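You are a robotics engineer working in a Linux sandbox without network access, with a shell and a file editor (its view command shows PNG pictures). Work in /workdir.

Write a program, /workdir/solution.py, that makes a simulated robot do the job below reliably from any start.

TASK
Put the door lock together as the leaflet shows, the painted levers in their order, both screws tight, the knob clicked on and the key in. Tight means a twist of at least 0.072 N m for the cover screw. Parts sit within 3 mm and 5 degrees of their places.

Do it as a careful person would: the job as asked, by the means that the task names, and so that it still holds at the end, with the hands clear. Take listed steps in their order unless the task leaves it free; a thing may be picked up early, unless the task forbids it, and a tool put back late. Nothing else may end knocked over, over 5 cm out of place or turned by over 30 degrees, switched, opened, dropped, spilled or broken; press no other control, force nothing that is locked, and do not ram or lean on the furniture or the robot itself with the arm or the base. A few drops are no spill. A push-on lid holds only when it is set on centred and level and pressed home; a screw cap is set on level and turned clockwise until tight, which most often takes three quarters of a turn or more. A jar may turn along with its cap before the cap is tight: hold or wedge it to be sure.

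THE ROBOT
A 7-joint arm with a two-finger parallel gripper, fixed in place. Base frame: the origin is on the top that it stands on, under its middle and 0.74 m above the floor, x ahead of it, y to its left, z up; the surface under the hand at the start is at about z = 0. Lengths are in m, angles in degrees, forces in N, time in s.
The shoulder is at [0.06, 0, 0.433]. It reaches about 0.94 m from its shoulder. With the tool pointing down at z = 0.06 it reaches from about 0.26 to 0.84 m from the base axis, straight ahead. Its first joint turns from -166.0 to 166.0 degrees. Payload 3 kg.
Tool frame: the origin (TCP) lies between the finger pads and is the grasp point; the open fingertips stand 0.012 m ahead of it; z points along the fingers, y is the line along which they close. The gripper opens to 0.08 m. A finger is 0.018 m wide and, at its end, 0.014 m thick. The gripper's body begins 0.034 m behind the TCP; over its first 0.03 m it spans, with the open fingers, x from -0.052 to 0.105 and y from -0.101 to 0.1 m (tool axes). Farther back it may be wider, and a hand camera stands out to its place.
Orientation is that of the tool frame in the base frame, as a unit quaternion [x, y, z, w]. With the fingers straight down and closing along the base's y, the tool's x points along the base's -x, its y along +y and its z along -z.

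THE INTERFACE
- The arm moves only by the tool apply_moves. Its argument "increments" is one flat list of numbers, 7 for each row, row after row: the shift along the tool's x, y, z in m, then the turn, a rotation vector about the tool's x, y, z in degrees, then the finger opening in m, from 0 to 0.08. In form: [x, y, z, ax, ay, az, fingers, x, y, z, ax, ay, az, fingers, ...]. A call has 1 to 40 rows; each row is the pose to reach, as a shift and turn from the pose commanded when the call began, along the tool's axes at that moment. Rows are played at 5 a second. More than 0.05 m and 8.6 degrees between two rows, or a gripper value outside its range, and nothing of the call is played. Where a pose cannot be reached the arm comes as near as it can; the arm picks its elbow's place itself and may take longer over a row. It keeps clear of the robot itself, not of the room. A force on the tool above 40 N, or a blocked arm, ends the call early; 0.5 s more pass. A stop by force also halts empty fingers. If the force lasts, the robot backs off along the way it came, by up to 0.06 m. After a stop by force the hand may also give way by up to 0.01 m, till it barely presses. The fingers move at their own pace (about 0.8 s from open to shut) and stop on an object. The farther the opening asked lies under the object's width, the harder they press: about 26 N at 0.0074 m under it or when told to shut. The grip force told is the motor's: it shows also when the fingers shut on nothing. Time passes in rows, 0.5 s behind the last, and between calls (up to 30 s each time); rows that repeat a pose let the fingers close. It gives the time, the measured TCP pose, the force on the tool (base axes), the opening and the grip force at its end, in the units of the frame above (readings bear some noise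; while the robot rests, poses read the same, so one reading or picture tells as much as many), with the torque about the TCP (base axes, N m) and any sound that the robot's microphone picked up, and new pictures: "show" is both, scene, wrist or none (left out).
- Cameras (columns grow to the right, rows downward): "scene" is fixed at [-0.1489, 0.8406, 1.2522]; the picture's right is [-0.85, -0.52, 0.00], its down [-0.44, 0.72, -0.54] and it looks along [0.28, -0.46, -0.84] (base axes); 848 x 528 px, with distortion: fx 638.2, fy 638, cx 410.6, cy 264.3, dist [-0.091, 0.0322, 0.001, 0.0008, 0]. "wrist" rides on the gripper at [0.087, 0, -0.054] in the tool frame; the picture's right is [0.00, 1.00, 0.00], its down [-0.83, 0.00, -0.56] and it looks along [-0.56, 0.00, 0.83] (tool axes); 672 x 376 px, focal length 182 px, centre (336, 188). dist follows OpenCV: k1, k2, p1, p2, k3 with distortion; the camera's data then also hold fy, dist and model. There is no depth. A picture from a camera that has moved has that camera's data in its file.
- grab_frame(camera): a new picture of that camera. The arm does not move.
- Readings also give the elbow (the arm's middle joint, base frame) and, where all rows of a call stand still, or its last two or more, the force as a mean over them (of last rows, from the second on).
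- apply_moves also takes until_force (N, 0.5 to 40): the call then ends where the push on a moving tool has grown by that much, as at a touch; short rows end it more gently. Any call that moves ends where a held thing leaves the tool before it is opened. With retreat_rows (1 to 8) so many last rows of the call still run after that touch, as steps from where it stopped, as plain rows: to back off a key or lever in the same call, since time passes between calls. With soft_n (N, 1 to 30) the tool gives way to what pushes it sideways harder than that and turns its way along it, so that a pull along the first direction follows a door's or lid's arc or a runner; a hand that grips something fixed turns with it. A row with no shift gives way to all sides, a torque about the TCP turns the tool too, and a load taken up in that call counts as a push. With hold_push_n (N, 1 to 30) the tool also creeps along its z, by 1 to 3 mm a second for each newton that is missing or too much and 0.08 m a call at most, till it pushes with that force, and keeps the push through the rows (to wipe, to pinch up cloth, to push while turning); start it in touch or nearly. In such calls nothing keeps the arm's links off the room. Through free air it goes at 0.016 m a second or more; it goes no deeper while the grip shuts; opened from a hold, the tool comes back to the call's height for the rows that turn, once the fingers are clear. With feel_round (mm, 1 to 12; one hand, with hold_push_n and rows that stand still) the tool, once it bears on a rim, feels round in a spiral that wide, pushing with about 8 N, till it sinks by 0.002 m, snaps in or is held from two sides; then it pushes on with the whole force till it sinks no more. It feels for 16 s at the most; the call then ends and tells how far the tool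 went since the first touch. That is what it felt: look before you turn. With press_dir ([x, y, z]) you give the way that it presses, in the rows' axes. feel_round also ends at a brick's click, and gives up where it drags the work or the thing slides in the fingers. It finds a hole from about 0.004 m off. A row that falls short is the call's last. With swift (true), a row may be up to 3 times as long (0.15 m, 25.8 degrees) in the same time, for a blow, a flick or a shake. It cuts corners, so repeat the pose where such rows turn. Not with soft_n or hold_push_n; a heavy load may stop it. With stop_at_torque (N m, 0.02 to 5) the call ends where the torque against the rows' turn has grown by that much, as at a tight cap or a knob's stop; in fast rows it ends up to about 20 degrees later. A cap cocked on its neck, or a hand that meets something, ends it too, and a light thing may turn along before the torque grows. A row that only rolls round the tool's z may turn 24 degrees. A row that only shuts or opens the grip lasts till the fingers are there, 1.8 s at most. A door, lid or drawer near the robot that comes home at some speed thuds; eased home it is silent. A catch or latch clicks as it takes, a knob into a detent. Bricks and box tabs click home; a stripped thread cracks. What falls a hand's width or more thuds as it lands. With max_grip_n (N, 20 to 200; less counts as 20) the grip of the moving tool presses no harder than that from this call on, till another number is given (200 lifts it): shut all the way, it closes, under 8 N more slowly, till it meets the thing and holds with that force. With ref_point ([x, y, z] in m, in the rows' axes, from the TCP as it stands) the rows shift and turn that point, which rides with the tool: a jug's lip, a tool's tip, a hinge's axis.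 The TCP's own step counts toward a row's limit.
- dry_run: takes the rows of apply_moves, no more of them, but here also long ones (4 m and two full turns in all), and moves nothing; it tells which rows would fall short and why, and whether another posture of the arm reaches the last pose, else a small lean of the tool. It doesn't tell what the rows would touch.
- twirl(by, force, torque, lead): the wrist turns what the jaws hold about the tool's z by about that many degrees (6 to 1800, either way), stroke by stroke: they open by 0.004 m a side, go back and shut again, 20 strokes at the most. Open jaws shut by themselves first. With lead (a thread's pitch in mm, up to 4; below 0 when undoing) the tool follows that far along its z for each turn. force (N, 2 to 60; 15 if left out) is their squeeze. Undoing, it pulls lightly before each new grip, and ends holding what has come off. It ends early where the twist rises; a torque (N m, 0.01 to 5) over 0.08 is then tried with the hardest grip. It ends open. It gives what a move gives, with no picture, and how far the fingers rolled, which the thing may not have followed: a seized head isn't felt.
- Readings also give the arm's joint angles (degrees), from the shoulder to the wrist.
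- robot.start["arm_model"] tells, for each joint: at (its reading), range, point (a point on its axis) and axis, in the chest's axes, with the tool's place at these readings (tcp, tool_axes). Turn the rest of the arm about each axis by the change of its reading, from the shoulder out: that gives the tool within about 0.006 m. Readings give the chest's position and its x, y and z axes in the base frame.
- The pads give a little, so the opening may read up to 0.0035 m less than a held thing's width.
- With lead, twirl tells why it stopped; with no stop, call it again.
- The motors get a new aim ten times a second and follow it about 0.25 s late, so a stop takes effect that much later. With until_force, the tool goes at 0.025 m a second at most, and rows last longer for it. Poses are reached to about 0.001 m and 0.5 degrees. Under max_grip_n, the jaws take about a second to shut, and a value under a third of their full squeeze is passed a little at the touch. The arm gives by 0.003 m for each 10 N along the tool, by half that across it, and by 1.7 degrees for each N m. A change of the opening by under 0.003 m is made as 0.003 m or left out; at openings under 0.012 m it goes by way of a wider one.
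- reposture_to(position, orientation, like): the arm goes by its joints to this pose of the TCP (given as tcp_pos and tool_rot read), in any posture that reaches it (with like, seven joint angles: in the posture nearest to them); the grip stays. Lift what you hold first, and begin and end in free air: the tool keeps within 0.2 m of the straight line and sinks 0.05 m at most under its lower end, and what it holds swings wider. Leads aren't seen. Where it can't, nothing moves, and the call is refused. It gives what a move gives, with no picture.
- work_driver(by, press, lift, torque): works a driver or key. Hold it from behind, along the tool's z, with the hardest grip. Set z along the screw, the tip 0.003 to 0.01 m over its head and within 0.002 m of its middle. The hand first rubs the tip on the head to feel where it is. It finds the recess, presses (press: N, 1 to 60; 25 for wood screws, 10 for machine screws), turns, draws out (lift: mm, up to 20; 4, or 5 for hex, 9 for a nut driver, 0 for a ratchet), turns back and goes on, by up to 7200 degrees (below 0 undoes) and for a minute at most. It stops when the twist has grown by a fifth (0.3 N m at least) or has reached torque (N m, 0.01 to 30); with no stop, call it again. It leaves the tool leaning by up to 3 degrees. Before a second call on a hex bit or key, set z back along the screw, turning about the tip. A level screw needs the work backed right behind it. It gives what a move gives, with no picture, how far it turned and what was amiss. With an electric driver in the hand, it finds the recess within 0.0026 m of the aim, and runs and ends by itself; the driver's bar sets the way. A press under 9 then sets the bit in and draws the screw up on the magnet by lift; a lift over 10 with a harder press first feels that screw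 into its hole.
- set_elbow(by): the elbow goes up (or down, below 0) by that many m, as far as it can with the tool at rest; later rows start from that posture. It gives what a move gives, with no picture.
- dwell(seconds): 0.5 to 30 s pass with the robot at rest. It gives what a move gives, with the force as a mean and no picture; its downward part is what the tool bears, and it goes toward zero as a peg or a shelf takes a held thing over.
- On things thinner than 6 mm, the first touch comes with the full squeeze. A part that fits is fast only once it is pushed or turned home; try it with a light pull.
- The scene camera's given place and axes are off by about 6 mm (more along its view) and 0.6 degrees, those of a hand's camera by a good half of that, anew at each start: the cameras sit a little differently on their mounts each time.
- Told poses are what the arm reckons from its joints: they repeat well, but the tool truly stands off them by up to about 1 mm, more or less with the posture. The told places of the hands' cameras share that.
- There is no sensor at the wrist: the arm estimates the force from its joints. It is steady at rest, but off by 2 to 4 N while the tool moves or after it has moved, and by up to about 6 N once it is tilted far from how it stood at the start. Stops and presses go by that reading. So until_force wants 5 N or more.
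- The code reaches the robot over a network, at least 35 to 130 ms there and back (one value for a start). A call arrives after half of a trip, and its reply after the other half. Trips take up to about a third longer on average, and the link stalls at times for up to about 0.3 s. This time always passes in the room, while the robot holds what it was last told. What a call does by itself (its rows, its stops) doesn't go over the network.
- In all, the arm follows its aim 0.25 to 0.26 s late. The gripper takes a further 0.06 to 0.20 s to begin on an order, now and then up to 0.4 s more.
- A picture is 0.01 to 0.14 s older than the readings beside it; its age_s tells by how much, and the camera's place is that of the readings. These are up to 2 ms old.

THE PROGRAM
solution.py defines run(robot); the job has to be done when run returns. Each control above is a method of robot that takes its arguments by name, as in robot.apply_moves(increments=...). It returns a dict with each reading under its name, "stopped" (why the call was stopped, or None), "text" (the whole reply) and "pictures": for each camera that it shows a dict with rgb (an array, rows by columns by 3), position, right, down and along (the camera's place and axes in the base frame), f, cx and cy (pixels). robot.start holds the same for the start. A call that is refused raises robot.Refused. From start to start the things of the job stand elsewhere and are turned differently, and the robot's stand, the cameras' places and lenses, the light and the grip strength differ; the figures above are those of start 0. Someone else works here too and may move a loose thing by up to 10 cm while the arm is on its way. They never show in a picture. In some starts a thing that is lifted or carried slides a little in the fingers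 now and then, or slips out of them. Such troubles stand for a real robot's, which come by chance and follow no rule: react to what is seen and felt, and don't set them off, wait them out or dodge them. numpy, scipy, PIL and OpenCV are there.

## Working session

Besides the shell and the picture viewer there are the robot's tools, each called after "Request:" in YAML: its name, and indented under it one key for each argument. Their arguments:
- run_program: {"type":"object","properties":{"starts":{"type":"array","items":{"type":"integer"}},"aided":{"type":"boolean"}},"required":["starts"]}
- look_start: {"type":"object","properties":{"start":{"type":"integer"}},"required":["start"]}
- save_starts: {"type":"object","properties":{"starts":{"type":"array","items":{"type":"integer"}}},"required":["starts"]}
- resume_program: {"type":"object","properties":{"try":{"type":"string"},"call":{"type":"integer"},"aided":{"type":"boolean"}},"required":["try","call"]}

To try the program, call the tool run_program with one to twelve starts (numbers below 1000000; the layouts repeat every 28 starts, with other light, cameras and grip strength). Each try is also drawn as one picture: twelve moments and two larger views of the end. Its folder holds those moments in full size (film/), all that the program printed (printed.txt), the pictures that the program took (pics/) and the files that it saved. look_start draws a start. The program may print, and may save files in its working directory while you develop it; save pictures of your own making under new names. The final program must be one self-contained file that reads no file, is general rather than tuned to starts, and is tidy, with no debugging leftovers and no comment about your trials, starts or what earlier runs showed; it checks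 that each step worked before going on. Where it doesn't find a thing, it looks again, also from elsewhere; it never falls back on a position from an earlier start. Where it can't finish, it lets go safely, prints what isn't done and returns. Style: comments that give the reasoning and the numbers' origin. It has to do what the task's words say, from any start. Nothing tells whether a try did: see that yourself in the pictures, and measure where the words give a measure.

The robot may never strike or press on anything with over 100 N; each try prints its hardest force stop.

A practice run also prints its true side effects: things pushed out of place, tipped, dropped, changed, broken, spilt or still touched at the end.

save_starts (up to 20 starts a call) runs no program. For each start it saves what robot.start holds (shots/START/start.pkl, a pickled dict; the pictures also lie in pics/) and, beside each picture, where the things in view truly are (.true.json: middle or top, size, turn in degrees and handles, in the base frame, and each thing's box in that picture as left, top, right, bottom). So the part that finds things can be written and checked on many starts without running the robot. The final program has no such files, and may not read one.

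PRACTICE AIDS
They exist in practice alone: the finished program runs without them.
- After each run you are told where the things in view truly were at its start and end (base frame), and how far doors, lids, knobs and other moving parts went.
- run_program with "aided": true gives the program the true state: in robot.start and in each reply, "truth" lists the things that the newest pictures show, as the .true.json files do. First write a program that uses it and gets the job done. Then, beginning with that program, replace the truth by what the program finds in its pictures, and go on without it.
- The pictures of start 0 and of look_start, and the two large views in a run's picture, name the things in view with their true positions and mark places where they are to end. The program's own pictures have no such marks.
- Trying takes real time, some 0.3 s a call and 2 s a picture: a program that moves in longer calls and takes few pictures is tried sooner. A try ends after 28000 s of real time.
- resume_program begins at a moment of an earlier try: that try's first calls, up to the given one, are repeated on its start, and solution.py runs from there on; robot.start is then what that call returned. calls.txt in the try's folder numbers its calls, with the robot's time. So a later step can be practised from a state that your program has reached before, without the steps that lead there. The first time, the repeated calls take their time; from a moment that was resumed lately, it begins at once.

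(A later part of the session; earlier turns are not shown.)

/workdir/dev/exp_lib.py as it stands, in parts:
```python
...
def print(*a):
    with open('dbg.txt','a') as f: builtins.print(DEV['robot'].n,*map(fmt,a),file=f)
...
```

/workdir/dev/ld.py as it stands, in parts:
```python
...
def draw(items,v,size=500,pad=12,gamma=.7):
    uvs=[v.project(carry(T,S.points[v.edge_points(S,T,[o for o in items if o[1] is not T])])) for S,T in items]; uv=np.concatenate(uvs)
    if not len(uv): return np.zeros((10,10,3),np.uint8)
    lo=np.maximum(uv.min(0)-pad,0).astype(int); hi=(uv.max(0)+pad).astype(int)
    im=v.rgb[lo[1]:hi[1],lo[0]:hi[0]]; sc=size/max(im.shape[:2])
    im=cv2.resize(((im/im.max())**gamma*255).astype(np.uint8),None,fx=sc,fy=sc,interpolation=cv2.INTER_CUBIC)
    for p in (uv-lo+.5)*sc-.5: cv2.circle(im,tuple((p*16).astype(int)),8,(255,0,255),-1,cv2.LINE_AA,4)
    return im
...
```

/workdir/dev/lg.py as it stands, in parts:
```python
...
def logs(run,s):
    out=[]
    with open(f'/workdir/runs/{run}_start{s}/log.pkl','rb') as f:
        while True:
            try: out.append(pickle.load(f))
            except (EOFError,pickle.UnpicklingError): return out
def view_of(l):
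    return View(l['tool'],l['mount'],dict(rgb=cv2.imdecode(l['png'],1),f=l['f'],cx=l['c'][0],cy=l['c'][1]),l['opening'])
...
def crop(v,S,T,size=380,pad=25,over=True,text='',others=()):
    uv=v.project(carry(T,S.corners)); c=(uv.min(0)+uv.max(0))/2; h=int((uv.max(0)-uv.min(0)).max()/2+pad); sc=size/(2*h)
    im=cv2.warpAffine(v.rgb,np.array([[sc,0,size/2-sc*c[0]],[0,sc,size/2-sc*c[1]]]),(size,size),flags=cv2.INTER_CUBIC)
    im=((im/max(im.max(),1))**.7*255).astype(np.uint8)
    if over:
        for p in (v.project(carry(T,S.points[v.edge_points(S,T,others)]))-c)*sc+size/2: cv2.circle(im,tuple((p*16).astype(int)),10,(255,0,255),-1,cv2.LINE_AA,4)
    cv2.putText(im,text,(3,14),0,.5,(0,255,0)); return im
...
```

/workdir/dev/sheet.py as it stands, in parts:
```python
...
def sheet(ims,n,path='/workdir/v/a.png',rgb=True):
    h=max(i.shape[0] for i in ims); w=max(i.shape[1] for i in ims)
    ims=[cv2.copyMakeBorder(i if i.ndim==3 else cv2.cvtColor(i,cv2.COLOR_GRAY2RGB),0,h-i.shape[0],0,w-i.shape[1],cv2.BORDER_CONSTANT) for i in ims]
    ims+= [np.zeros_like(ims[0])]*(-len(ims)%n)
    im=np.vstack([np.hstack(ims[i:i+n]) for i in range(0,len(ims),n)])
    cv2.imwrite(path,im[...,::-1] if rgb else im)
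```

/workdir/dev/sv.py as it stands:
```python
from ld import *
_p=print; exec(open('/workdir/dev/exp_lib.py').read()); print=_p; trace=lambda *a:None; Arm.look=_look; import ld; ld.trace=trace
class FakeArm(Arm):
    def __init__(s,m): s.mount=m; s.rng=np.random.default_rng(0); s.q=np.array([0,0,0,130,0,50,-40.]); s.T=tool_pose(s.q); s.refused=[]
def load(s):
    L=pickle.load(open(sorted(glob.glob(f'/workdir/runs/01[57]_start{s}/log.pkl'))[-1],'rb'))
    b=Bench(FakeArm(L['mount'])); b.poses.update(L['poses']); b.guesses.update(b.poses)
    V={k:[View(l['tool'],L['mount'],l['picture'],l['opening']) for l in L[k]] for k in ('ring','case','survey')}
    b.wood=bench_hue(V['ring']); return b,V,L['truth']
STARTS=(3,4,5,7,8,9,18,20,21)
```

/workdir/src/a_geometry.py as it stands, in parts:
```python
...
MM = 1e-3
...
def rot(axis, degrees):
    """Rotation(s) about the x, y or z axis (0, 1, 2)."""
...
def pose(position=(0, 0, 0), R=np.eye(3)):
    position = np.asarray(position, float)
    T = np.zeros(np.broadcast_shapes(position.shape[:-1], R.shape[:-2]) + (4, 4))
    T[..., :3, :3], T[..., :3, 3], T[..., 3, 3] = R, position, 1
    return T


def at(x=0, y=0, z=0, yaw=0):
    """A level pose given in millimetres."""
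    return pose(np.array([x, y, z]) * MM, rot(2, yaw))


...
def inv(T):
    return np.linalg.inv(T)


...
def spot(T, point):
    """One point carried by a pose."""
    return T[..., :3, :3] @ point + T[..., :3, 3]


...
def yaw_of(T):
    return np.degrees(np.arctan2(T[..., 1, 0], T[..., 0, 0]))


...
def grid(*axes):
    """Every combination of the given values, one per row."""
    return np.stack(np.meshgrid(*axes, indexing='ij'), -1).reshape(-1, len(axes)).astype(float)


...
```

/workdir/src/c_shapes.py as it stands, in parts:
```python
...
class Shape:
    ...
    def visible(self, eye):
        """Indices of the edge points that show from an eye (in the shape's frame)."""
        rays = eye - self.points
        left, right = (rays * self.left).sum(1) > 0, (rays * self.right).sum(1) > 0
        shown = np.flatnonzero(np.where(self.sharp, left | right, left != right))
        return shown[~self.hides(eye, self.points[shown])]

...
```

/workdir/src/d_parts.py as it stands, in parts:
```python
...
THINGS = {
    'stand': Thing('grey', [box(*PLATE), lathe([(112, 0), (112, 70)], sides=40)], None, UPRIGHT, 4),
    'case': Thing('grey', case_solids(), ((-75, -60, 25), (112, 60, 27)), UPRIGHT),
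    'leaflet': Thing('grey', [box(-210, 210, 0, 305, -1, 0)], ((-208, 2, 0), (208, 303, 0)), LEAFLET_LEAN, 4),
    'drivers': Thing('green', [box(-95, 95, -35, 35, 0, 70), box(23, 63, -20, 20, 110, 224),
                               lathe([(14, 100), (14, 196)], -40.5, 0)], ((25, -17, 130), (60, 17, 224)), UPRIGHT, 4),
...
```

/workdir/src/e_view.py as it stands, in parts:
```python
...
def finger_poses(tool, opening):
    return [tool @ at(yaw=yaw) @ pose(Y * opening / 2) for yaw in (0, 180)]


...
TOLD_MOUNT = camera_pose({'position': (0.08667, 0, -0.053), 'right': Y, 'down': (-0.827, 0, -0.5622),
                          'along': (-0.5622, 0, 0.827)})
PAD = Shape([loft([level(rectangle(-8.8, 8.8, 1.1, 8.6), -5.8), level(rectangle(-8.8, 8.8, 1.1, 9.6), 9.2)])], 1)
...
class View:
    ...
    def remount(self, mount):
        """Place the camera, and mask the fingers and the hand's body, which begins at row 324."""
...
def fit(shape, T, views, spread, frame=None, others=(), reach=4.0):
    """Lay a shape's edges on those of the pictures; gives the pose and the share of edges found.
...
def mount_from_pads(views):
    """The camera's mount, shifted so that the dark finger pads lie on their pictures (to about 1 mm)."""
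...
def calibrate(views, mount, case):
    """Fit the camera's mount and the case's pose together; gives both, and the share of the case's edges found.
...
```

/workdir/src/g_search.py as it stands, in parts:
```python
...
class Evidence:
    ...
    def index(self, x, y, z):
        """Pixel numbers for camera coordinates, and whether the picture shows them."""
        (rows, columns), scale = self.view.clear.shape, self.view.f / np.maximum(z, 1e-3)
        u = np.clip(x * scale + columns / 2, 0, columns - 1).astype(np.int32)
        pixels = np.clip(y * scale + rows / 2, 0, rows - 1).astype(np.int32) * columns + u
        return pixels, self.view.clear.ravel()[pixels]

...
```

```bash
cd /workdir/dev; timeout -s INT 100 python3 lg.py 024 113:919-,919,1064-,1064; cat > t.py <<'EOF'
from lg import *
import re
for run,s in (('024',118),('024',130),('022',104),('024',112)):
    d=f'/workdir/runs/{run}_start{s}'; e=min(int(re.findall(r'state(\d+)',f)[0]) for f in glob.glob(d+'/state*.pkl')); S=pickle.load(open(d+f'/state{e}.pkl','rb'))
    L=[l for l in logs(run,s) if l['tag']=='look' and l['n']<=e]
    ring=[view_of(l) for l in L[:7]]; m=mount_from_pads(ring)
    C=[l for l in L[7:] if not np.allclose(l['mount'],S['mount'])]
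    mount,case,found=calibrate([view_of(l) for l in C],m,C[-1]['poses']['case'])
    print(s,len(C),six(inv(TOLD_MOUNT)@mount),six(inv(TOLD_MOUNT)@S['mount']),six(case),six(S['poses']['case']),round(found,2),[ (k,v['centre']) for k,v in C[-1]['truth'].items() if 'case' in k])
EOF
timeout -s INT 300 python3 t.py
```

```text
118 6 [-2.8 -0.1 -9.5 -0.4 -0.3  0.3] [ -3.2   0.7 -10.8   0.4  -0.3   0.3] [315.7 385.6   0.1  -0.    0.1 -89.9] [310.3 385.   -0.8   0.    0.  -89.8] 0.78 []
130 12 [-1.9 -1.7  4.1 -0.2  0.5  0.4] [-0.8 -1.2  4.   0.1  0.   0.4] [414.6 315.1  -0.1  -0.1   0.1  -0.1] [413.  312.1  -2.6   0.    0.   -0.6] 0.83 []
104 7 [ 0.8  4.6  0.2 -0.2 -0.  -0. ] [ 0.8  4.5  0.2 -0.2 -0.  -0. ] [313.7  85.1  -1.3   0.1   0.  -90. ] [313.7  85.1  -1.3   0.    0.  -90. ] 0.59 []
112 7 [ 0.6 -1.6  1.5 -0.2  0.   0.1] [ 0.7 -1.6  1.3 -0.1 -0.   0.2] [314.6 184.7  -0.2   0.1   0.1 -90.1] [314.1 184.7  -0.1  -0.   -0.  -90.2] 0.77 []
```

View /workdir/v/a.png

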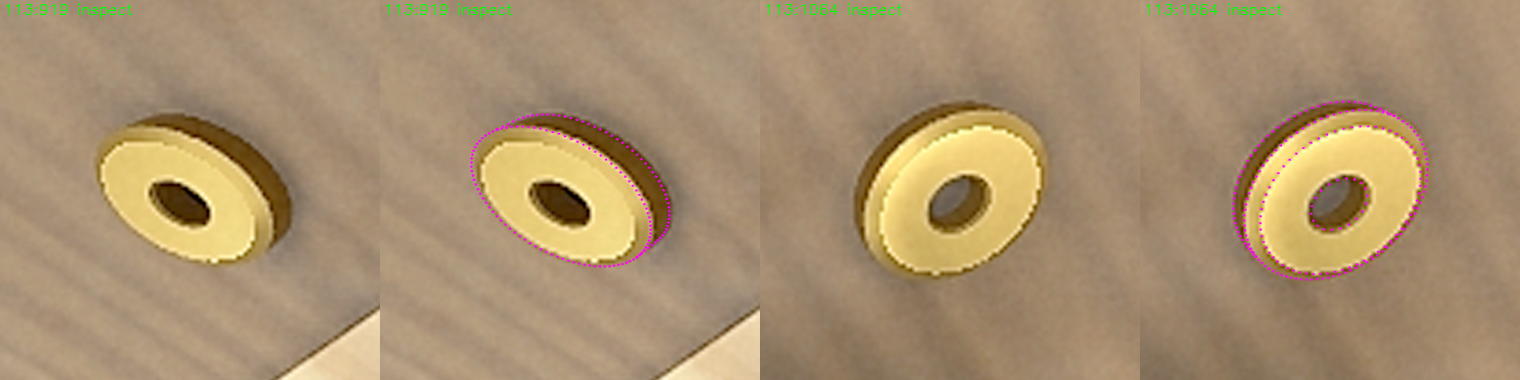

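```bash
cd /workdir/dev; sed -n '/^def mount_from/,/^def calib/p' ../src/e_view.py; cat > t.py <<'EOF'
from lg import *
import re
for run,s in (('022',104),):
    d=f'/workdir/runs/{run}_start{s}'; e=min(int(re.findall(r'state(\d+)',f)[0]) for f in glob.glob(d+'/state*.pkl')); S=pickle.load(open(d+f'/state{e}.pkl','rb'))
    L=[l for l in logs(run,s) if l['tag']=='look' and l['n']<=e]
    ring=[view_of(l) for l in L[:7]]; m=mount_from_pads(ring)
    C=[l for l in L[7:] if not np.allclose(l['mount'],S['mount'])]; V=[view_of(l) for l in C]; R=[]
    for d in ([0,0,0],[0,3,5],[0,3,10],[0,-3,-5],[0,-3,5],[0,3,-5],[0,0,10],[0,0,-10],[0,-6,10],[0,6,-10]):
        mount,case,found=calibrate(V,m@at(*d),C[-1]['poses']['case'])
        print(d,six(inv(TOLD_MOUNT)@mount),six(case),round(found,2)); R.append((found,mount,case))
    ims=[]
    for _,mount,case in (R[0],max(R,key=first)):
        v=V[0]; v.remount(mount); ims+=[draw([(PAD,T) for T in finger_poses(v.tool,v.opening)],v,700),draw([(THINGS['case'],case)],v,700)]
    sheet(ims,2)
EOF
timeout -s INT 300 python3 t.py
```

```text
def mount_from_pads(views):
    """The camera's mount, shifted so that the dark finger pads lie on their pictures (to about 1 mm)."""
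    shifts, total = grid(np.arange(-11, 12), np.arange(-11, 12), np.arange(-20, 21)) @ TOLD_MOUNT[:3, :3].T * MM, 0
    for view in views:
        light = np.log(view.smooth.sum(-1, dtype=np.float32) + 30)
        for T in finger_poses(view.tool, view.opening):
            rim = PAD.points[PAD.visible(spot(inv(T), view.eye))][::3] - PAD.middle
            inner, outer = (sample(light, view.project(carry(T, PAD.middle + scale * rim)
                                                       - (shifts @ view.tool[:3, :3].T)[:, None]))
                            for scale in (0.87, 1.13))
            total += np.clip(outer - inner, -0.4, 0.4).sum(1)
    return pose(shifts[total.argmax()]) @ TOLD_MOUNT


def calibrate(views, mount, case):
[0, 0, 0] [ 0.8  4.6  0.2 -0.2 -0.  -0. ] [313.7  85.1  -1.3   0.1   0.  -90. ] 0.59
[0, 3, 5] [ 3.   8.   3.8  0.4 -0.2  0.1] [313.9  86.7  -2.6   0.1   0.2 -90.1] 0.5
[0, 3, 10] [ 1.2  7.8  8.7 -0.2 -0.3  0.1] [317.3  86.4  -2.5  -0.    0.1 -90.1] 0.33
[0, -3, -5] [ 1.5  2.1 -5.7  0.1 -0.3  0.2] [316.2  88.   -0.    0.1   0.2 -90.2] 0.26
[0, -3, 5] [ 0.9  2.1  4.3 -0.3 -0.1 -0.1] [310.1  82.4   0.9  -0.1   0.1 -89.9] 0.31
[0, 3, -5] [ 1.1  8.9 -5.   0.1 -0.3 -0.3] [313.9  85.9   0.6   0.2   0.2 -89.9] 0.39
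[0, 0, 10] [ 2.6  4.   8.1 -0.3  0.1 -0. ] [313.4  85.5   0.9  -0.3   0.1 -89.9] 0.29
[0, 0, -10] [  1.8   4.8 -11.1   0.    0.1   0.2] [315.9  84.5  -1.4  -0.2  -0.1 -90. ] 0.27
[0, -6, 10] [ 0.8 -0.5  8.3  0.3 -0.   0.1] [310.3  83.6  -0.3   0.   -0.2 -89.8] 0.23
[0, 6, -10] [ 1.  11.  -9.9 -0.3  0.2  0. ] [315.   84.4  -0.2   0.1   0.  -89.9] 0.28
```

View /workdir/v/a.png

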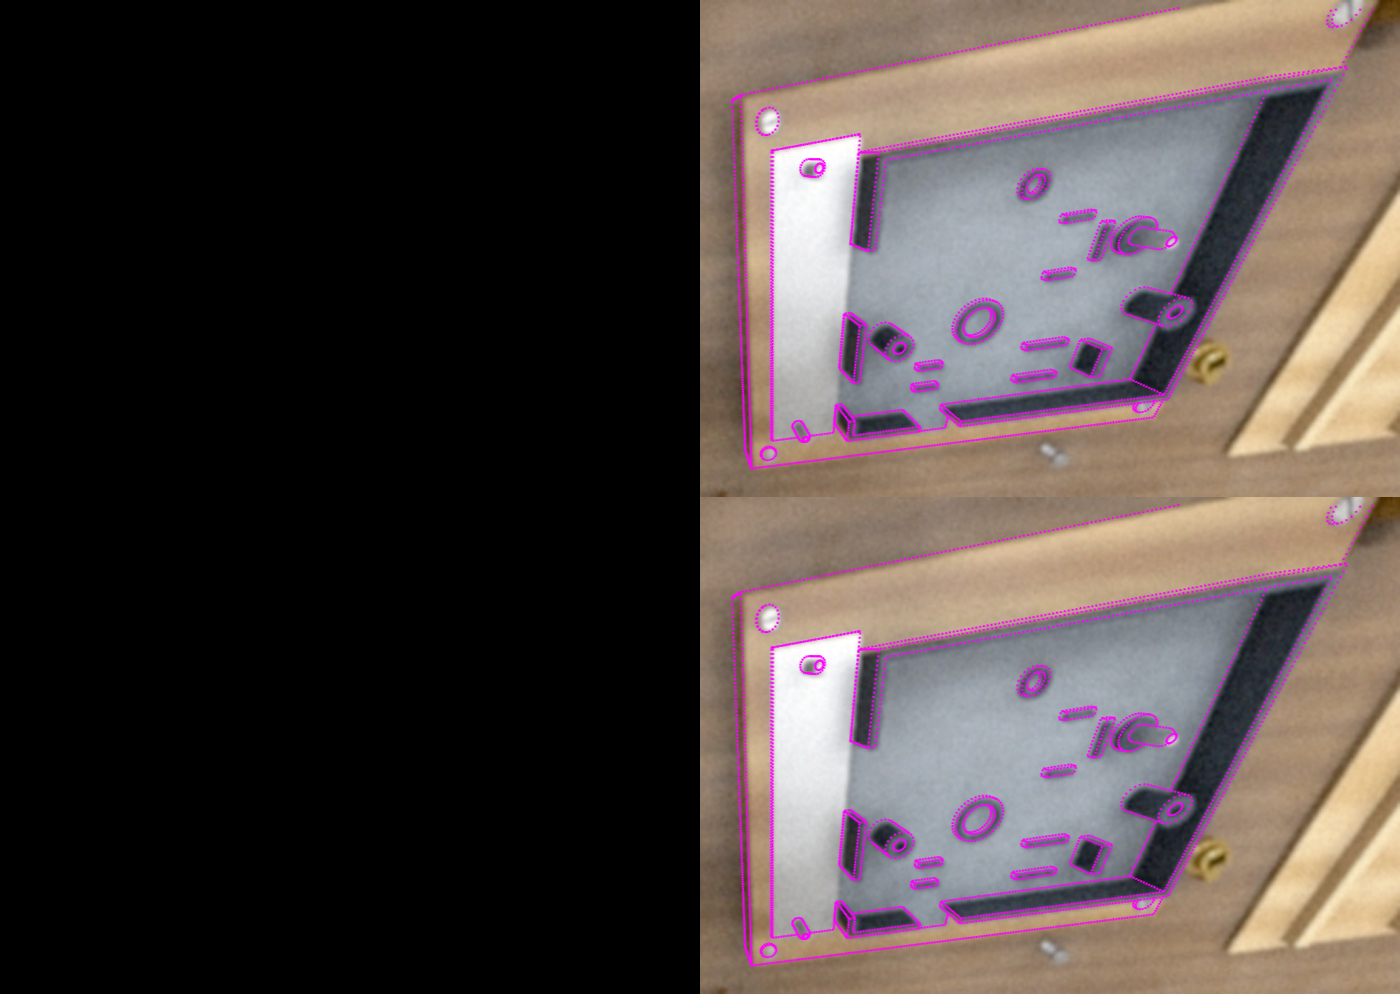

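```bash
cd /workdir/dev; cat > t.py <<'EOF'
from lg import *
import re,inspect,ld
src=open('../src/e_view.py').read(); src=src[src.index('def calibrate'):]
exec(src.replace('def calibrate','def cal2').replace("for T in finger_poses(view.tool, view.opening):","for T in ():"))
for run,s in (('022',104),('024',112),('024',118)):
    d=f'/workdir/runs/{run}_start{s}'; e=min(int(re.findall(r'state(\d+)',f)[0]) for f in glob.glob(d+'/state*.pkl')); S=pickle.load(open(d+f'/state{e}.pkl','rb'))
    L=[l for l in logs(run,s) if l['tag']=='look' and l['n']<=e]
    ring=[view_of(l) for l in L[:7]]; m=mount_from_pads(ring); print(s,six(inv(TOLD_MOUNT)@m),ring[0].f,ring[0].centre,[six(inv(TOLD_MOUNT)@mount_from_pads([v]))[:3].round().tolist() for v in ring])
    C=[l for l in L[7:] if not np.allclose(l['mount'],S['mount'])]; V=[view_of(l) for l in C]; R=[]
    mount,case=m,C[-1]['poses']['case']; ims=[]
    for f in (calibrate,calibrate,cal2,cal2,cal2,calibrate):
        mount,case,found=f(V,mount,case)
        print(f.__name__,six(inv(TOLD_MOUNT)@mount),six(case),round(found,2))
        if s==104 and f is calibrate:
            for v in (ring[0],V[0]):
                v.remount(mount); T=finger_poses(v.tool,v.opening)[0]; v.edge_points=lambda S,T,o=(),v=v:S.visible(spot(inv(T),v.eye)); ims.append(crop(v,PAD,T,260,12)); del v.edge_points
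    if ims: sheet(ims,6)
EOF
timeout -s INT 300 python3 t.py
```

```text
104 [ 1.  5. -1.  0.  0.  0.] 181.7 [335.5 187.5] [[1.0, 3.0, -4.0], [1.0, 4.0, -2.0], [1.0, 5.0, -2.0], [1.0, 4.0, -2.0], [1.0, 5.0, -1.0], [1.0, 5.0, -1.0], [1.0, 5.0, -1.0]]
calibrate [ 0.8  4.6  0.2 -0.2 -0.  -0. ] [313.7  85.1  -1.3   0.1   0.  -90. ] 0.59
calibrate [ 0.7  4.6  0.2 -0.2 -0.  -0. ] [313.7  85.1  -1.3   0.1   0.1 -90. ] 0.59
cal2 [-0.5  7.1 -0.4 -0.1 -0.  -0. ] [315.4  84.    0.    0.    0.1 -90. ] 0.66
cal2 [-0.6  7.2 -0.7 -0.1  0.  -0. ] [315.5  83.9   0.3   0.1   0.1 -90. ] 0.66
cal2 [-0.6  7.2 -0.7 -0.1  0.  -0. ] [315.5  83.9   0.3   0.1   0.1 -90. ] 0.65
calibrate [-0.8  7.6  0.2 -0.1  0.  -0. ] [316.   83.7  -0.3   0.1   0.1 -90. ] 0.65
112 [ 1. -1.  1.  0.  0.  0.] 181.7 [335.5 187.5] [[1.0, -3.0, 0.0], [1.0, -1.0, 2.0], [0.0, -3.0, 0.0], [1.0, -1.0, 1.0], [1.0, -1.0, 1.0], [1.0, -1.0, 1.0], [1.0, -2.0, 2.0]]
calibrate [ 0.6 -1.6  1.5 -0.2  0.   0.1] [314.6 184.7  -0.2   0.1   0.1 -90.1] 0.77
calibrate [ 0.5 -1.6  1.5 -0.2  0.1  0.1] [314.6 184.7  -0.2   0.1   0.1 -90. ] 0.77
cal2 [ 0.6 -2.2  1.8 -0.2  0.   0. ] [314.5 184.8  -0.6   0.1   0.1 -90. ] 0.79
cal2 [ 0.6 -2.3  1.9 -0.2  0.   0.1] [314.5 184.8  -0.7   0.1   0.1 -90. ] 0.79
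cal2 [ 0.6 -2.3  2.  -0.2  0.   0.1] [314.5 184.8  -0.8   0.1   0.1 -90. ] 0.79
calibrate [ 0.5 -1.6  1.5 -0.2  0.1  0.1] [314.6 184.7  -0.2   0.1   0.1 -90. ] 0.77
118 [ -4.   1. -11.   0.   0.   0.] 181.7 [335.5 187.5] [[-4.0, -2.0, -14.0], [-4.0, -1.0, -12.0], [-4.0, 1.0, -11.0], [-4.0, 1.0, -11.0], [-4.0, 1.0, -11.0], [-4.0, 1.0, -11.0], [-4.0, 1.0, -10.0]]
calibrate [-2.8 -0.1 -9.5 -0.4 -0.3  0.3] [315.7 385.6   0.1  -0.    0.1 -89.9] 0.78
calibrate [-2.8 -0.2 -9.4 -0.4 -0.3  0.3] [315.7 385.5   0.   -0.    0.  -89.9] 0.78
cal2 [-2.4 -0.  -8.9 -0.4 -0.4  0.3] [315.8 385.4  -0.4  -0.    0.1 -90. ] 0.8
cal2 [-2.3 -0.1 -8.7 -0.4 -0.4  0.3] [315.8 385.4  -0.5  -0.    0.1 -90. ] 0.8
cal2 [-2.3 -0.1 -8.7 -0.3 -0.4  0.3] [315.8 385.4  -0.6   0.    0.1 -90. ] 0.8
calibrate [-2.8 -0.1 -9.4 -0.4 -0.3  0.3] [315.7 385.5   0.   -0.    0.  -90. ] 0.78
```

View /workdir/v/a.png

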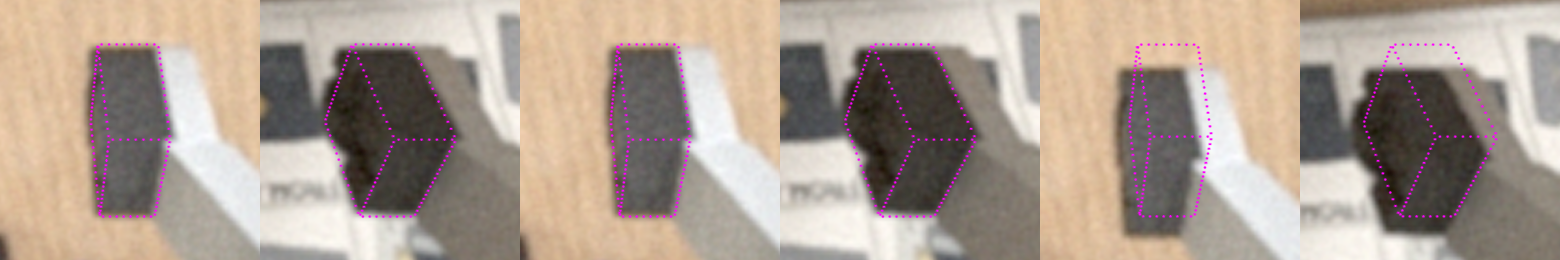

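```bash
cd /workdir/dev; grep -E "^[0-9]+ (sight|FITTED|[a-z ]+: |GAVE|standoff)" ../runs/022_start104/dbg.txt | cut -c1-90 | head -48; for d in ../runs/02[24]_start*; do echo $(basename $d) $(grep " sight " $d/dbg.txt | head -25 | tr -d '[]' | awk '{m+=$3; e+=$4*$4+$5*$5+$6*$6; n++} END{if(n) printf "%.2f %.2f", m/n, sqrt(e/n)}'); done | paste - - - -
```

```text
145 standoff follower 0.24 vs [-1.7 -2.1 0.3 -0.3 0]
147 follower: the fingers met something beside the follower.
163 standoff follower 0.24 vs [0.5 0.8 0.2 -0.7 0]
165 follower: the fingers met something beside the follower.
180 standoff follower 0.39 vs [0.8 -2.7 0.3 0.4 0]
182 follower: the fingers met something beside the follower.
201 standoff follower 0.28 vs [3.1 -0.8 0.9 -1.7 0]
203 follower: the fingers met something beside the follower.
206 GAVE UP follower no way on with the follower
207 FITTED follower t=759 cpu=157 sim=385 mem=259
220 standoff deadbolt 0.35 vs [0.4 0.4 -1.4 -1.1 -2]
233 sight 0.41 [-0.2 0.5 -0.4 0 0 0]
235 sight 0.38 [0.1 0.5 -0.5 0 0 0]
246 FITTED deadbolt t=856 cpu=160 sim=449 mem=259
260 standoff red lever 0.62 vs [0.4 1.8 -0.7 -0.4 3.7]
262 red lever: the fingers met something beside the red lever.
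276 standoff red lever 0.51 vs [0.6 1.5 -4.2 -0.2 0]
278 red lever: the fingers met something beside the red lever.
295 standoff red lever 0.47 vs [0.1 -2.7 -2.1 -0.3 2.2]
297 red lever: the fingers met something beside the red lever.
317 standoff red lever 0.49 vs [0.4 1.9 -1.4 -0.7 1.9]
333 sight 0.43 [1.1 0.6 0.7 0 0 -0.2]
335 sight 0.72 [2.1 1.5 -0.5 0 0 -0.1]
348 sight 0.71 [2.1 1.5 -0.5 0 0 0]
361 sight 0.71 [2.2 1.5 -0.6 0 0 -0.1]
370 FITTED red lever t=1137 cpu=177 sim=643 mem=259
384 standoff blue lever 0.56 vs [1.2 -1.2 -3.2 -0.3 0]
386 blue lever: the fingers met something beside the blue lever.
403 standoff blue lever 0.55 vs [1.3 0.5 -2.7 -0.5 3.4]
405 blue lever: the fingers met something beside the blue lever.
420 standoff blue lever 0.65 vs [1.5 -3 -2 -0.3 0]
434 sight 0.36 [0.4 0.4 0.9 0 0 0]
436 sight 0.36 [0.4 0.6 0.7 0 0 0.1]
449 sight 0.35 [0.3 0.6 0.7 0 0 0]
462 sight 0.35 [0.2 0.5 0.7 0 0 0]
475 sight 0.35 [0 0.4 0.6 0 0 0]
486 blue lever: the blue lever would not go into its seat.
511 standoff blue lever 0.41 vs [-1.5 -0.2 1 0.2 2.7]
513 blue lever: the fingers met something beside the blue lever.
516 GAVE UP blue lever no way on with the blue lever
517 FITTED blue lever t=1446 cpu=191 sim=864 mem=259
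533 standoff yellow lever 0.5 vs [0.3 0.2 -2.9 -0.1 0]
535 yellow lever: the fingers met something beside the yellow lever.
552 standoff yellow lever 0.48 vs [0.6 0.3 -3.1 0.6 1.8]
567 sight 0.25 [-0.2 0.1 -0.2 0 0 0]
569 sight 0.29 [0 0.1 -0.2 0 0 0]
582 sight 0.27 [-0.1 0 -0.2 0 0 0]
597 FITTED yellow lever t=1601 cpu=196 sim=982 mem=259
022_start102 0.77 0.90	022_start104 0.45 1.27	022_start107 0.79 0.54	022_start109 0.73 0.31
022_start111 0.78 0.48	022_start87 0.76 0.86	022_start88 0.74 0.57	022_start90 0.77 0.38
022_start92 0.73 0.46	022_start93 0.72 0.47	022_start98 0.71 1.07	024_start112 0.78 0.65
024_start113 0.78 0.56	024_start114 0.77 0.51	024_start115 0.75 0.80	024_start116 0.75 0.97
024_start117 0.78 0.46	024_start118 0.26 1.35	024_start119 0.76 0.54	024_start120 0.70 0.51
024_start121 0.76 0.36	024_start130 0.34 1.72		
```

```bash
cd /workdir/dev; cat > t.py <<'EOF'
from lg import *
import re,inspect,ld
src=open('../src/e_view.py').read(); src=src[src.index('def calibrate'):]
exec(src.replace('def calibrate','def cal2').replace("for T in finger_poses(view.tool, view.opening):","for T in ():"))
for run,s in (('022',104),):
    d=f'/workdir/runs/{run}_start{s}'; e=min(int(re.findall(r'state(\d+)',f)[0]) for f in glob.glob(d+'/state*.pkl')); S=pickle.load(open(d+f'/state{e}.pkl','rb'))
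    L=[l for l in logs(run,s) if l['tag']=='look' and l['n']<=e]
    ring=[view_of(l) for l in L[:7]]; m=mount_from_pads(ring)
    C=[l for l in L[7:] if not np.allclose(l['mount'],S['mount'])]; V=[view_of(l) for l in C]; R=[]
    mount,case,found=calibrate(V,m,C[-1]['poses']['case'])
    for v,l in zip(V,C):
        v.remount(mount)
        T,f=max((fit(THINGS['case'],pose(o*MM)@case,[v],[5,5,5,2,2,2]) for o in grid([-3,0,3],[-3,0,3],[0])),key=second)
        print(round(f,2),six(T),six(v.tool)[:3],yaw_of(v.tool).round(),l['q'].round())
    for a in (-2,-1.5,-1,-.5,.5,1,1.5,2):
        m2=pose(R=mount[:3,:3]@rot(0,a)@mount[:3,:3].T)@mount
        m2,c2,f2=calibrate(V,m2,case); print(a,six(inv(TOLD_MOUNT)@m2),six(c2),round(f2,2))
    for df in (-4,-2,2,4):
        for v in V+ring: v.f=181.7+df
        m2,c2,f2=calibrate(V,mount_from_pads(ring),case); print('f',df,six(inv(TOLD_MOUNT)@m2),six(c2),round(f2,2))
EOF
timeout -s INT 300 python3 t.py; head -c 600 ../runs/022_start104/pics/$(ls ../runs/022_start104/pics | grep wrist.json | head -1); head -3 ../runs/022_start104/trace.txt; sed -n '1,/^class Match/p' ../src/e_view.py
```

```text
0.69 [314.9  85.5  -1.2  -0.4  -0.  -89.9] [318.3 -97.7 201.4] 171.0 [ -62.   14.   48.  148.  156.  -25. -164.]
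0.74 [314.1  86.1  -1.9   0.3  -0.2 -90. ] [297.4  70.  154.7] 168.0 [  -7.   16.   34.  154.  142.  -15. -106.]
0.84 [313.2  85.5  -1.3  -0.2   0.2 -90. ] [394.8  76.6 129.6] 163.0 [  4.  20.   4. 145.  16.  44.  11.]
0.74 [313.6  85.2  -1.3  -0.1   0.2 -90. ] [429.6 258.5 176.2] 168.0 [ 16.  23.  13. 129.  18.  53.  27.]
0.75 [312.7  84.2  -0.8   0.1   0.1 -90. ] [453.6 -27.1 127.8] -152.0 [  4.  25.  -3. 136. -17.  48. -13.]
0.67 [313.8  83.3  -1.9   0.2  -0.2 -89.9] [322.7 247.3 186.9] -168.0 [ 14.   3.  28. 163.  -4.  15.  34.]
0.67 [314.   84.8  -1.9   0.4  -0.1 -89.9] [232.2 238.1 160.5] -165.0 [  30.   21.   32.  145.  148.  -21. -105.]
-2 [ 1.1  2.5  0.9 -1.3 -0.1  0.1] [313.   85.   -1.4   0.1   0.1 -90. ] 0.35
-1.5 [ 1.1  4.   0.4 -0.5 -0.1  0.2] [313.9  85.2  -1.6   0.4  -0.2 -90.2] 0.62
-1 [ 0.9  4.2  0.3 -0.4 -0.1  0.1] [314.   85.1  -1.4   0.3  -0.1 -90.1] 0.61
-0.5 [ 0.7  4.4  0.3 -0.3 -0.  -0. ] [313.9  85.1  -1.4   0.2   0.  -90. ] 0.59
0.5 [ 0.7  4.5  0.2 -0.2 -0.  -0. ] [313.8  85.1  -1.3   0.1   0.1 -90. ] 0.59
1 [ 0.7  4.6  0.2 -0.2 -0.  -0. ] [313.7  85.1  -1.3   0.1   0.1 -90. ] 0.59
1.5 [ 0.8  4.6  0.4 -0.3 -0.  -0.1] [315.6  85.2  -1.5   0.2  -0.  -89.9] 0.44
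2 [ 0.6  6.1 -0.2  0.7  0.1  0.1] [316.2  85.9  -1.4   0.2   0.  -89.9] 0.31
f -4 [ 0.5  4.7  2.3 -0.2  0.1 -0.1] [313.1  85.1   0.5   0.2  -0.  -89.9] 0.57
f -2 [ 0.2  4.6  1.1 -0.2  0.2 -0. ] [313.3  85.6  -0.9   0.3   0.  -89.9] 0.56
f 2 [ 0.9  4.5 -0.8 -0.2 -0.1 -0. ] [314.1  85.   -2.3   0.1   0.1 -90. ] 0.56
f 4 [ 1.   4.3 -1.8 -0.3 -0.1  0. ] [314.6  85.   -3.3   0.1   0.1 -90. ] 0.53
{"position": [0.2239, 0.4028, 0.3787], "right": [0.0033, 1.0, -0.0022], "down": [0.8279, -0.0014, 0.5608], "along": [0.5608, -0.0037, -0.8279], "f": 181.7, "cx": 336.0, "cy": 188.0, "age_s": 0.032}1 0.8s apply_moves {'increments': (1, [0.1, -0.0, -12.9, -0.0, 0.0, -0.0, 79.9])} -> t=0.8 p=[0.3114, 0.4022, 0.3398] F=[1.0, -1.1, 0.1] w=0.0799 q=[55, -5, 2, 139, 0, 46, 58]  
2 2.0s reposture_to {'position': [0.122, 0.454, 0.34], 'like': [33, -5, 48, 135, 5, 58, 3]} -> t=2.9 p=[0.1211, 0.4542, 0.34] F=[1.4, 0.5, -0.9] w=0.0799 q=[39, -4, 42, 135, 4, 58, 4]  
3 1.6s apply_moves {'increments': (5, [-0.0, -0.0, 0.0, -0.0, -0.0, 0.0, 20.0])} -> t=5.1 p=[0.1213, 0.4541, 0.3399] F=[1.7, 0.5, -1.0] w=0.0204 q=[39, -4, 42, 135, 4, 58, 4]  
# ----------------------------------------------------------------------------
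# Pictures, and fitting shapes to their edges
# ----------------------------------------------------------------------------

def camera_pose(picture):
    axes = np.array([picture['right'], picture['down'], picture['along']]).T
    return pose(picture['position'], Rotation.from_matrix(axes).as_matrix())


def sample(image, pixels):
    """Image values between the pixels, at (rows x columns x 2) places."""
    return cv2.remap(image, pixels.astype(np.float32), None, cv2.INTER_LINEAR,
                     borderMode=cv2.BORDER_REPLICATE).astype(np.float32)


def finger_poses(tool, opening):
    return [tool @ at(yaw=yaw) @ pose(Y * opening / 2) for yaw in (0, 180)]


# The hand camera in the tool frame, as the pictures' data tell it.
TOLD_MOUNT = camera_pose({'position': (0.08667, 0, -0.053), 'right': Y, 'down': (-0.827, 0, -0.5622),
                          'along': (-0.5622, 0, 0.827)})
PAD = Shape([loft([level(rectangle(-8.8, 8.8, 1.1, 8.6), -5.8), level(rectangle(-8.8, 8.8, 1.1, 9.6), 9.2)])], 1)
FINGER_HULLS = [grid([-9, 9], [0, 14.5], [-6, 12]) * MM,
                np.r_[grid([-9, 9], [5, 14.5], [-6]), grid([-10.5, 10.5], [5, 27], [-26, -36])] * MM]


class View:
    def __init__(self, tool, mount, picture, opening):
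        self.tool, self.rgb, self.opening = tool, picture['rgb'], opening
        self.f, self.centre = picture['f'], np.array([picture['cx'], picture['cy']]) - 0.5
        self.smooth = cv2.GaussianBlur(self.rgb, (0, 0), 0.5)
        self.remount(mount)

    def remount(self, mount):
        """Place the camera, and mask the fingers and the hand's body, which begins at row 324."""
        self.T, clear = self.tool @ mount, np.zeros(self.rgb.shape[:2], np.uint8)
        clear[1:324, 1:-1] = 1
        for finger in finger_poses(self.tool, self.opening):
            for hull in FINGER_HULLS:
                cv2.fillConvexPoly(clear, cv2.convexHull(self.project(carry(finger, hull)).round().astype(np.int32)), 0)
        self.clear = cv2.erode(clear, None, iterations=2) > 0

    @property
    def eye(self):
        return self.T[:3, 3]

    def project(self, points):
        local = (points - self.eye) @ self.T[:3, :3]
        return local[..., :2] * (self.f / np.maximum(local[..., 2:], 1e-3)) + self.centre

    def shows(self, pixels):
        rows, columns = self.clear.shape
        u, v = np.moveaxis(np.clip(pixels + 0.5, 0, [columns - 1, rows - 1]).astype(int), -1, 0)
        return self.clear[v, u]

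    def edge_points(self, shape, T, others=()):
        """Which of a shape's edge points this picture shows, past other things (shape, pose)."""
        shown = shape.visible(spot(inv(T), self.eye))
        shown = shown[self.shows(self.project(carry(T, shape.points[shown])))]
        for other, place in others:
            points = carry(T, shape.points[shown])
            behind = shadowed(self.eye, points, [block(place, other.low / MM, other.high / MM)])
            if behind.any():
                behind[behind] = other.hides(spot(inv(place), self.eye), carry(inv(place), points[behind]))
                shown = shown[~behind]
        return shown

    def nearest_edges(self, pixels, normals, reach):
        """For each pixel, the way along its normal to the likeliest edge, and how plain that is (0 to 1)."""
        offsets = np.arange(-reach - 1.5, reach + 1.6, 0.5)
        line = pixels[:, None] + offsets[:, None] * normals[:, None]
        along = normals[:, None, ::-1] * [1, -1]
        colours = sum(sample(self.smooth, line + k * along) for k in (-1, 0, 1)) / 3
        slope = length(colours[:, 2:] - colours[:, :-2])
        contrast = slope / (length(colours[:, 1:-1]) + 60)
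        peak = (slope[:, 1:-1] >= slope[:, :-2]) & (slope[:, 1:-1] > slope[:, 2:])
        plain = peak * np.clip((contrast[:, 1:-1] - 0.012) / 0.05, 0, None)
        best = (np.sqrt(plain) * np.exp(-(offsets[2:-2] / reach) ** 2)).argmax(1)
        n = np.arange(len(pixels))
        before, top, after = slope[n, best], slope[n, best + 1], slope[n, best + 2]
        fine = 0.25 * (after - before) / np.maximum(2 * top - before - after, 1e-3)
        return offsets[best + 2] + np.clip(fine, -0.25, 0.25), np.minimum(plain[n, best], 1)


class Match:
```

```bash
cd /workdir/dev; grep -E "^[0-9]+ (down|inspect)" ../runs/022_start104/dbg.txt | cut -c1-90 | head -24; grep -E "^(146|164|261|277) " ../runs/022_start104/trace.txt | cut -c1-230;  grep -E "^[0-9]+ (straddle)" ../runs/02[24]_start*/dbg.txt | cut -c1-120 | head -12; grep -hE "^[0-9]+ survey" ../runs/02[24]_start*/dbg.txt | cut -c1-50 | paste - - -
```

```text
140 inspect follower 3 0.84 vs [-1.5 -2.1 0.3 -0.3 0]
147 down follower [-2.1 -0.4 -2 0.2 0.1 -0.3] 0 False
157 inspect follower 3 0.94 vs [0.7 1 0.3 -0.8 0]
165 down follower [-1.7 0.9 -2.1 -0.3 0 -0.2] 0 False
174 inspect follower 3 0.89 vs [1.1 -2.8 0.3 0.3 0]
182 down follower [-0.8 -0.3 -4.7 0 0.1 0.2] 0 True
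193 inspect follower 3 0.76 vs [2.6 0 0.9 -1.7 0]
203 down follower [-2.8 -0.4 -2.4 -0.1 0 -0.1] 0 False
215 inspect deadbolt 3 0.84 vs [-0.3 1.5 -1.4 0.5 -2]
222 down deadbolt [-1.2 1.3 0.6 -0.4 0.2 0] 2 False
254 inspect red lever 3 0.98 vs [1.9 0.6 -0.6 -0.4 3.7]
262 down red lever [-2.3 -1.7 -1.6 0 0.1 0.1] 0 False
271 inspect red lever 3 0.87 vs [1.2 1.1 -4.2 -0.2 0]
278 down red lever [-1.6 0.9 -2.3 0.1 -0.1 0.1] 0 False
287 inspect red lever 3 0.84 vs [-0.1 -2.5 -2.1 -0.3 2.2]
297 down red lever [-1.9 -0.7 -2.4 0 -0.1 -0.2] 0 False
309 inspect red lever 3 0.91 vs [0.4 1.6 -1.4 -0.6 1.9]
319 down red lever [-1.7 0 -1.8 0.1 -0.2 -0.2] 0 False
379 inspect blue lever 3 0.7 vs [2.3 -2.6 -3.1 0.4 0]
386 down blue lever [-2.3 -0.7 -1.7 0 0.2 -0.2] 0 False
396 inspect blue lever 3 0.73 vs [1.6 1 -2.7 -1.7 3.4]
405 down blue lever [-2.2 0.9 -1.7 -0.4 -0.2 -0.1] 0 False
414 inspect blue lever 3 0.84 vs [2.6 -2.8 -2 -0.2 0]
422 down blue lever [-2.2 0.6 -1.4 0 0 0.1] 0 False
146 1.8s apply_moves {'increments': (9, [-1.7, -0.7, 33.0, 0.1, 0.3, -0.2, 27.6]), 'until_force': 8} -> t=293.1 p=[0.3725, 0.2016, 0.0371] F=[0.3, 0.0, 0.5] w=0.0278 q=[18, 39, 1, 141, -78, 1, -166]  
164 2.1s apply_moves {'increments': (9, [-1.2, 1.3, 32.5, -0.2, -0.1, -0.2, 27.6]), 'until_force': 8} -> t=320.4 p=[0.3748, 0.2086, 0.0368] F=[0.9, 0.3, 0.2] w=0.0278 q=[25, 39, -4, 142, -70, -2, -5]  
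261 3.0s apply_moves {'increments': (9, [-1.2, -2.4, 32.6, 0.1, -0.1, -0.1, 39.4]), 'until_force': 8} -> t=476.2 p=[0.3793, 0.4717, 0.0311] F=[-0.6, 0.7, 1.0] w=0.0396 q=[19, 58, 33, 110, -53, 32, -181]  
277 2.2s apply_moves {'increments': (9, [-1.4, 1.5, 32.3, -0.0, -0.2, -0.1, 34.4]), 'until_force': 8} -> t=500.3 p=[0.3776, 0.4746, 0.0284] F=[1.3, 0.3, 1.4] w=0.0348 q=[54, 49, 2, 114, -5, 17, -29]  
../runs/024_start112/dbg.txt:880 straddle first screw [0.3 0.5 -2.7] 59.7 True
../runs/024_start112/dbg.txt:901 straddle second screw [0.5 -0.3 -2.5] 59.8 True
../runs/024_start113/dbg.txt:732 straddle first screw [-0.1 -0.9 -2.5] 60.2 True
../runs/024_start113/dbg.txt:752 straddle second screw [-0.1 -0.5 -2.4] 60.1 True
../runs/024_start114/dbg.txt:940 straddle first screw [-1 0.2 -2.5] 59.8 True
../runs/024_start114/dbg.txt:960 straddle second screw [-0.1 0.3 -2.3] 59.7 True
../runs/024_start115/dbg.txt:1459 straddle first screw [-0.3 -0.8 -2.4] 59.7 True
../runs/024_start115/dbg.txt:1483 straddle second screw [0.4 -1.2 -2.5] 59.8 True
../runs/024_start116/dbg.txt:859 straddle first screw [-0.1 0.5 -2.2] 59.8 True
../runs/024_start116/dbg.txt:880 straddle second screw [1.2 0.4 -2.6] 59.8 True
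../runs/024_start117/dbg.txt:1016 straddle first screw [0 -0.4 -2.4] 60.0 True
../runs/024_start117/dbg.txt:1038 straddle second screw [0.6 -0.4 -2.5] 59.9 True
120 survey [414.4 316.2 -0.4 -0.1 0.2 0.2] {'case'	132 survey [313.8 85.1 -1.3 0.1 0 -90] {'case': 0.	121 survey [315.1 -214.2 -0.5 0.1 0 -90] {'case': 
102 survey [314.7 385.8 -0.3 0.1 0 -90] {'case': 1	129 survey [314.8 184.2 -0.4 0 0 -90] {'case': 1.1	131 survey [315.2 -15.4 -0.8 0 0 -90.1] {'case': 1
119 survey [315.1 286 0.1 0 0.1 -90] {'case': 1.13	111 survey [315.2 383.6 -0.3 -0.1 0.1 -90] {'case'	142 survey [315.1 -315.8 -0.1 0 0 -90.1] {'case': 
120 survey [263.7 -264.8 -0.3 -0.1 0.1 -90] {'case	138 survey [516.1 -70.3 -1.1 -0.2 0 -45.1] {'case'	119 survey [314.1 184.7 -0.1 0.1 0.1 -90.2] {'case
110 survey [316.2 185.2 0 0.2 0 -90.1] {'case': 1.	121 survey [314.9 134.9 -0.2 -0.1 0 -90] {'case': 	130 survey [314.6 -14.7 -0.3 -0.1 0.1 -89.9] {'cas
114 survey [314.3 285.5 0.2 0.1 0.2 -90.1] {'case'	147 survey [282.7 -161.9 -0.1 0 0.2 -134.9] {'case	123 survey [310.3 385.1 -0.8 0.2 0.2 -89.8] {'case
134 survey [374.7 70.7 -0.3 0 0.1 -45.1] {'case': 	104 survey [314.8 -314.5 -0.1 0 0.1 -90] {'case': 	119 survey [264.6 -265.2 0.1 0.1 0.1 -90] {'case':
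123 survey [413.1 312.1 -2.6 0.1 -0.1 -0.6] {'case		
```

```bash
cd /workdir; grep -c gaps src_bak*/f_arm.py; ls -la --time-style=full-iso src_bak*/f_arm.py runs/022_start104/dbg.txt runs/024_start112/dbg.txt | cut -c24-; ls runs/022_start104 | head -30 | tr '\n' ' '; for d in runs/02[24]_start*; do echo $(basename $d) $(grep " down .* 0 False" $d/dbg.txt | sed 's/.*\[//' | tr -d ']' | awk '{x+=$1; z+=$3; n++} END{if(n) printf "%.1f %.1f", x/n, z/n}'); done | paste - - - -
```

```text
src_bak1/f_arm.py:0
src_bak2/f_arm.py:0
src_bak3/f_arm.py:3
src_bak4/f_arm.py:3
src_bak5/f_arm.py:3
t 31425 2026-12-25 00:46:16.393386757 +0000 runs/022_start104/dbg.txt
t 22794 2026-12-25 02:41:31.074375611 +0000 runs/024_start112/dbg.txt
t  6675 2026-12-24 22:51:54.725408656 +0000 src_bak1/f_arm.py
t  6675 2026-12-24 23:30:14.962494812 +0000 src_bak2/f_arm.py
t  6957 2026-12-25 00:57:08.528795373 +0000 src_bak3/f_arm.py
t  6911 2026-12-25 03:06:27.540137776 +0000 src_bak4/f_arm.py
t  7180 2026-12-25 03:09:46.687538398 +0000 src_bak5/f_arm.py
calls.txt dbg.txt film film.png log.pkl pics printed.txt solution.py state1079.pkl state1170.pkl state1215.pkl state132.pkl state1336.pkl state1515.pkl state1618.pkl state1746.pkl state207.pkl state246.pkl state370.pkl state517.pkl state597.pkl state638.pkl state701.pkl state743.pkl state913.pkl state977.pkl trace.txt 022_start102 0.3 0.0	022_start104 -1.9 -1.8	022_start107 0.0 -2.0	022_start109 0.1 -0.1
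022_start111 0.0 -0.1	022_start87 0.1 0.0	022_start88 0.3 0.0	022_start90 0.1 -0.2
022_start92 0.4 -0.0	022_start93 0.1 -0.1	022_start98 -1.8 -1.2	024_start112 -0.1 -0.0
024_start113 0.3 -0.0	024_start114 0.1 -0.1	024_start115 0.0 0.0	024_start116 0.1 0.0
024_start117 -0.1 -0.0	024_start118 0.0 0.1	024_start119 -0.0 -0.1	024_start120 0.1 0.1
024_start121 -0.0 -0.0	024_start130 0.0 0.0		
```

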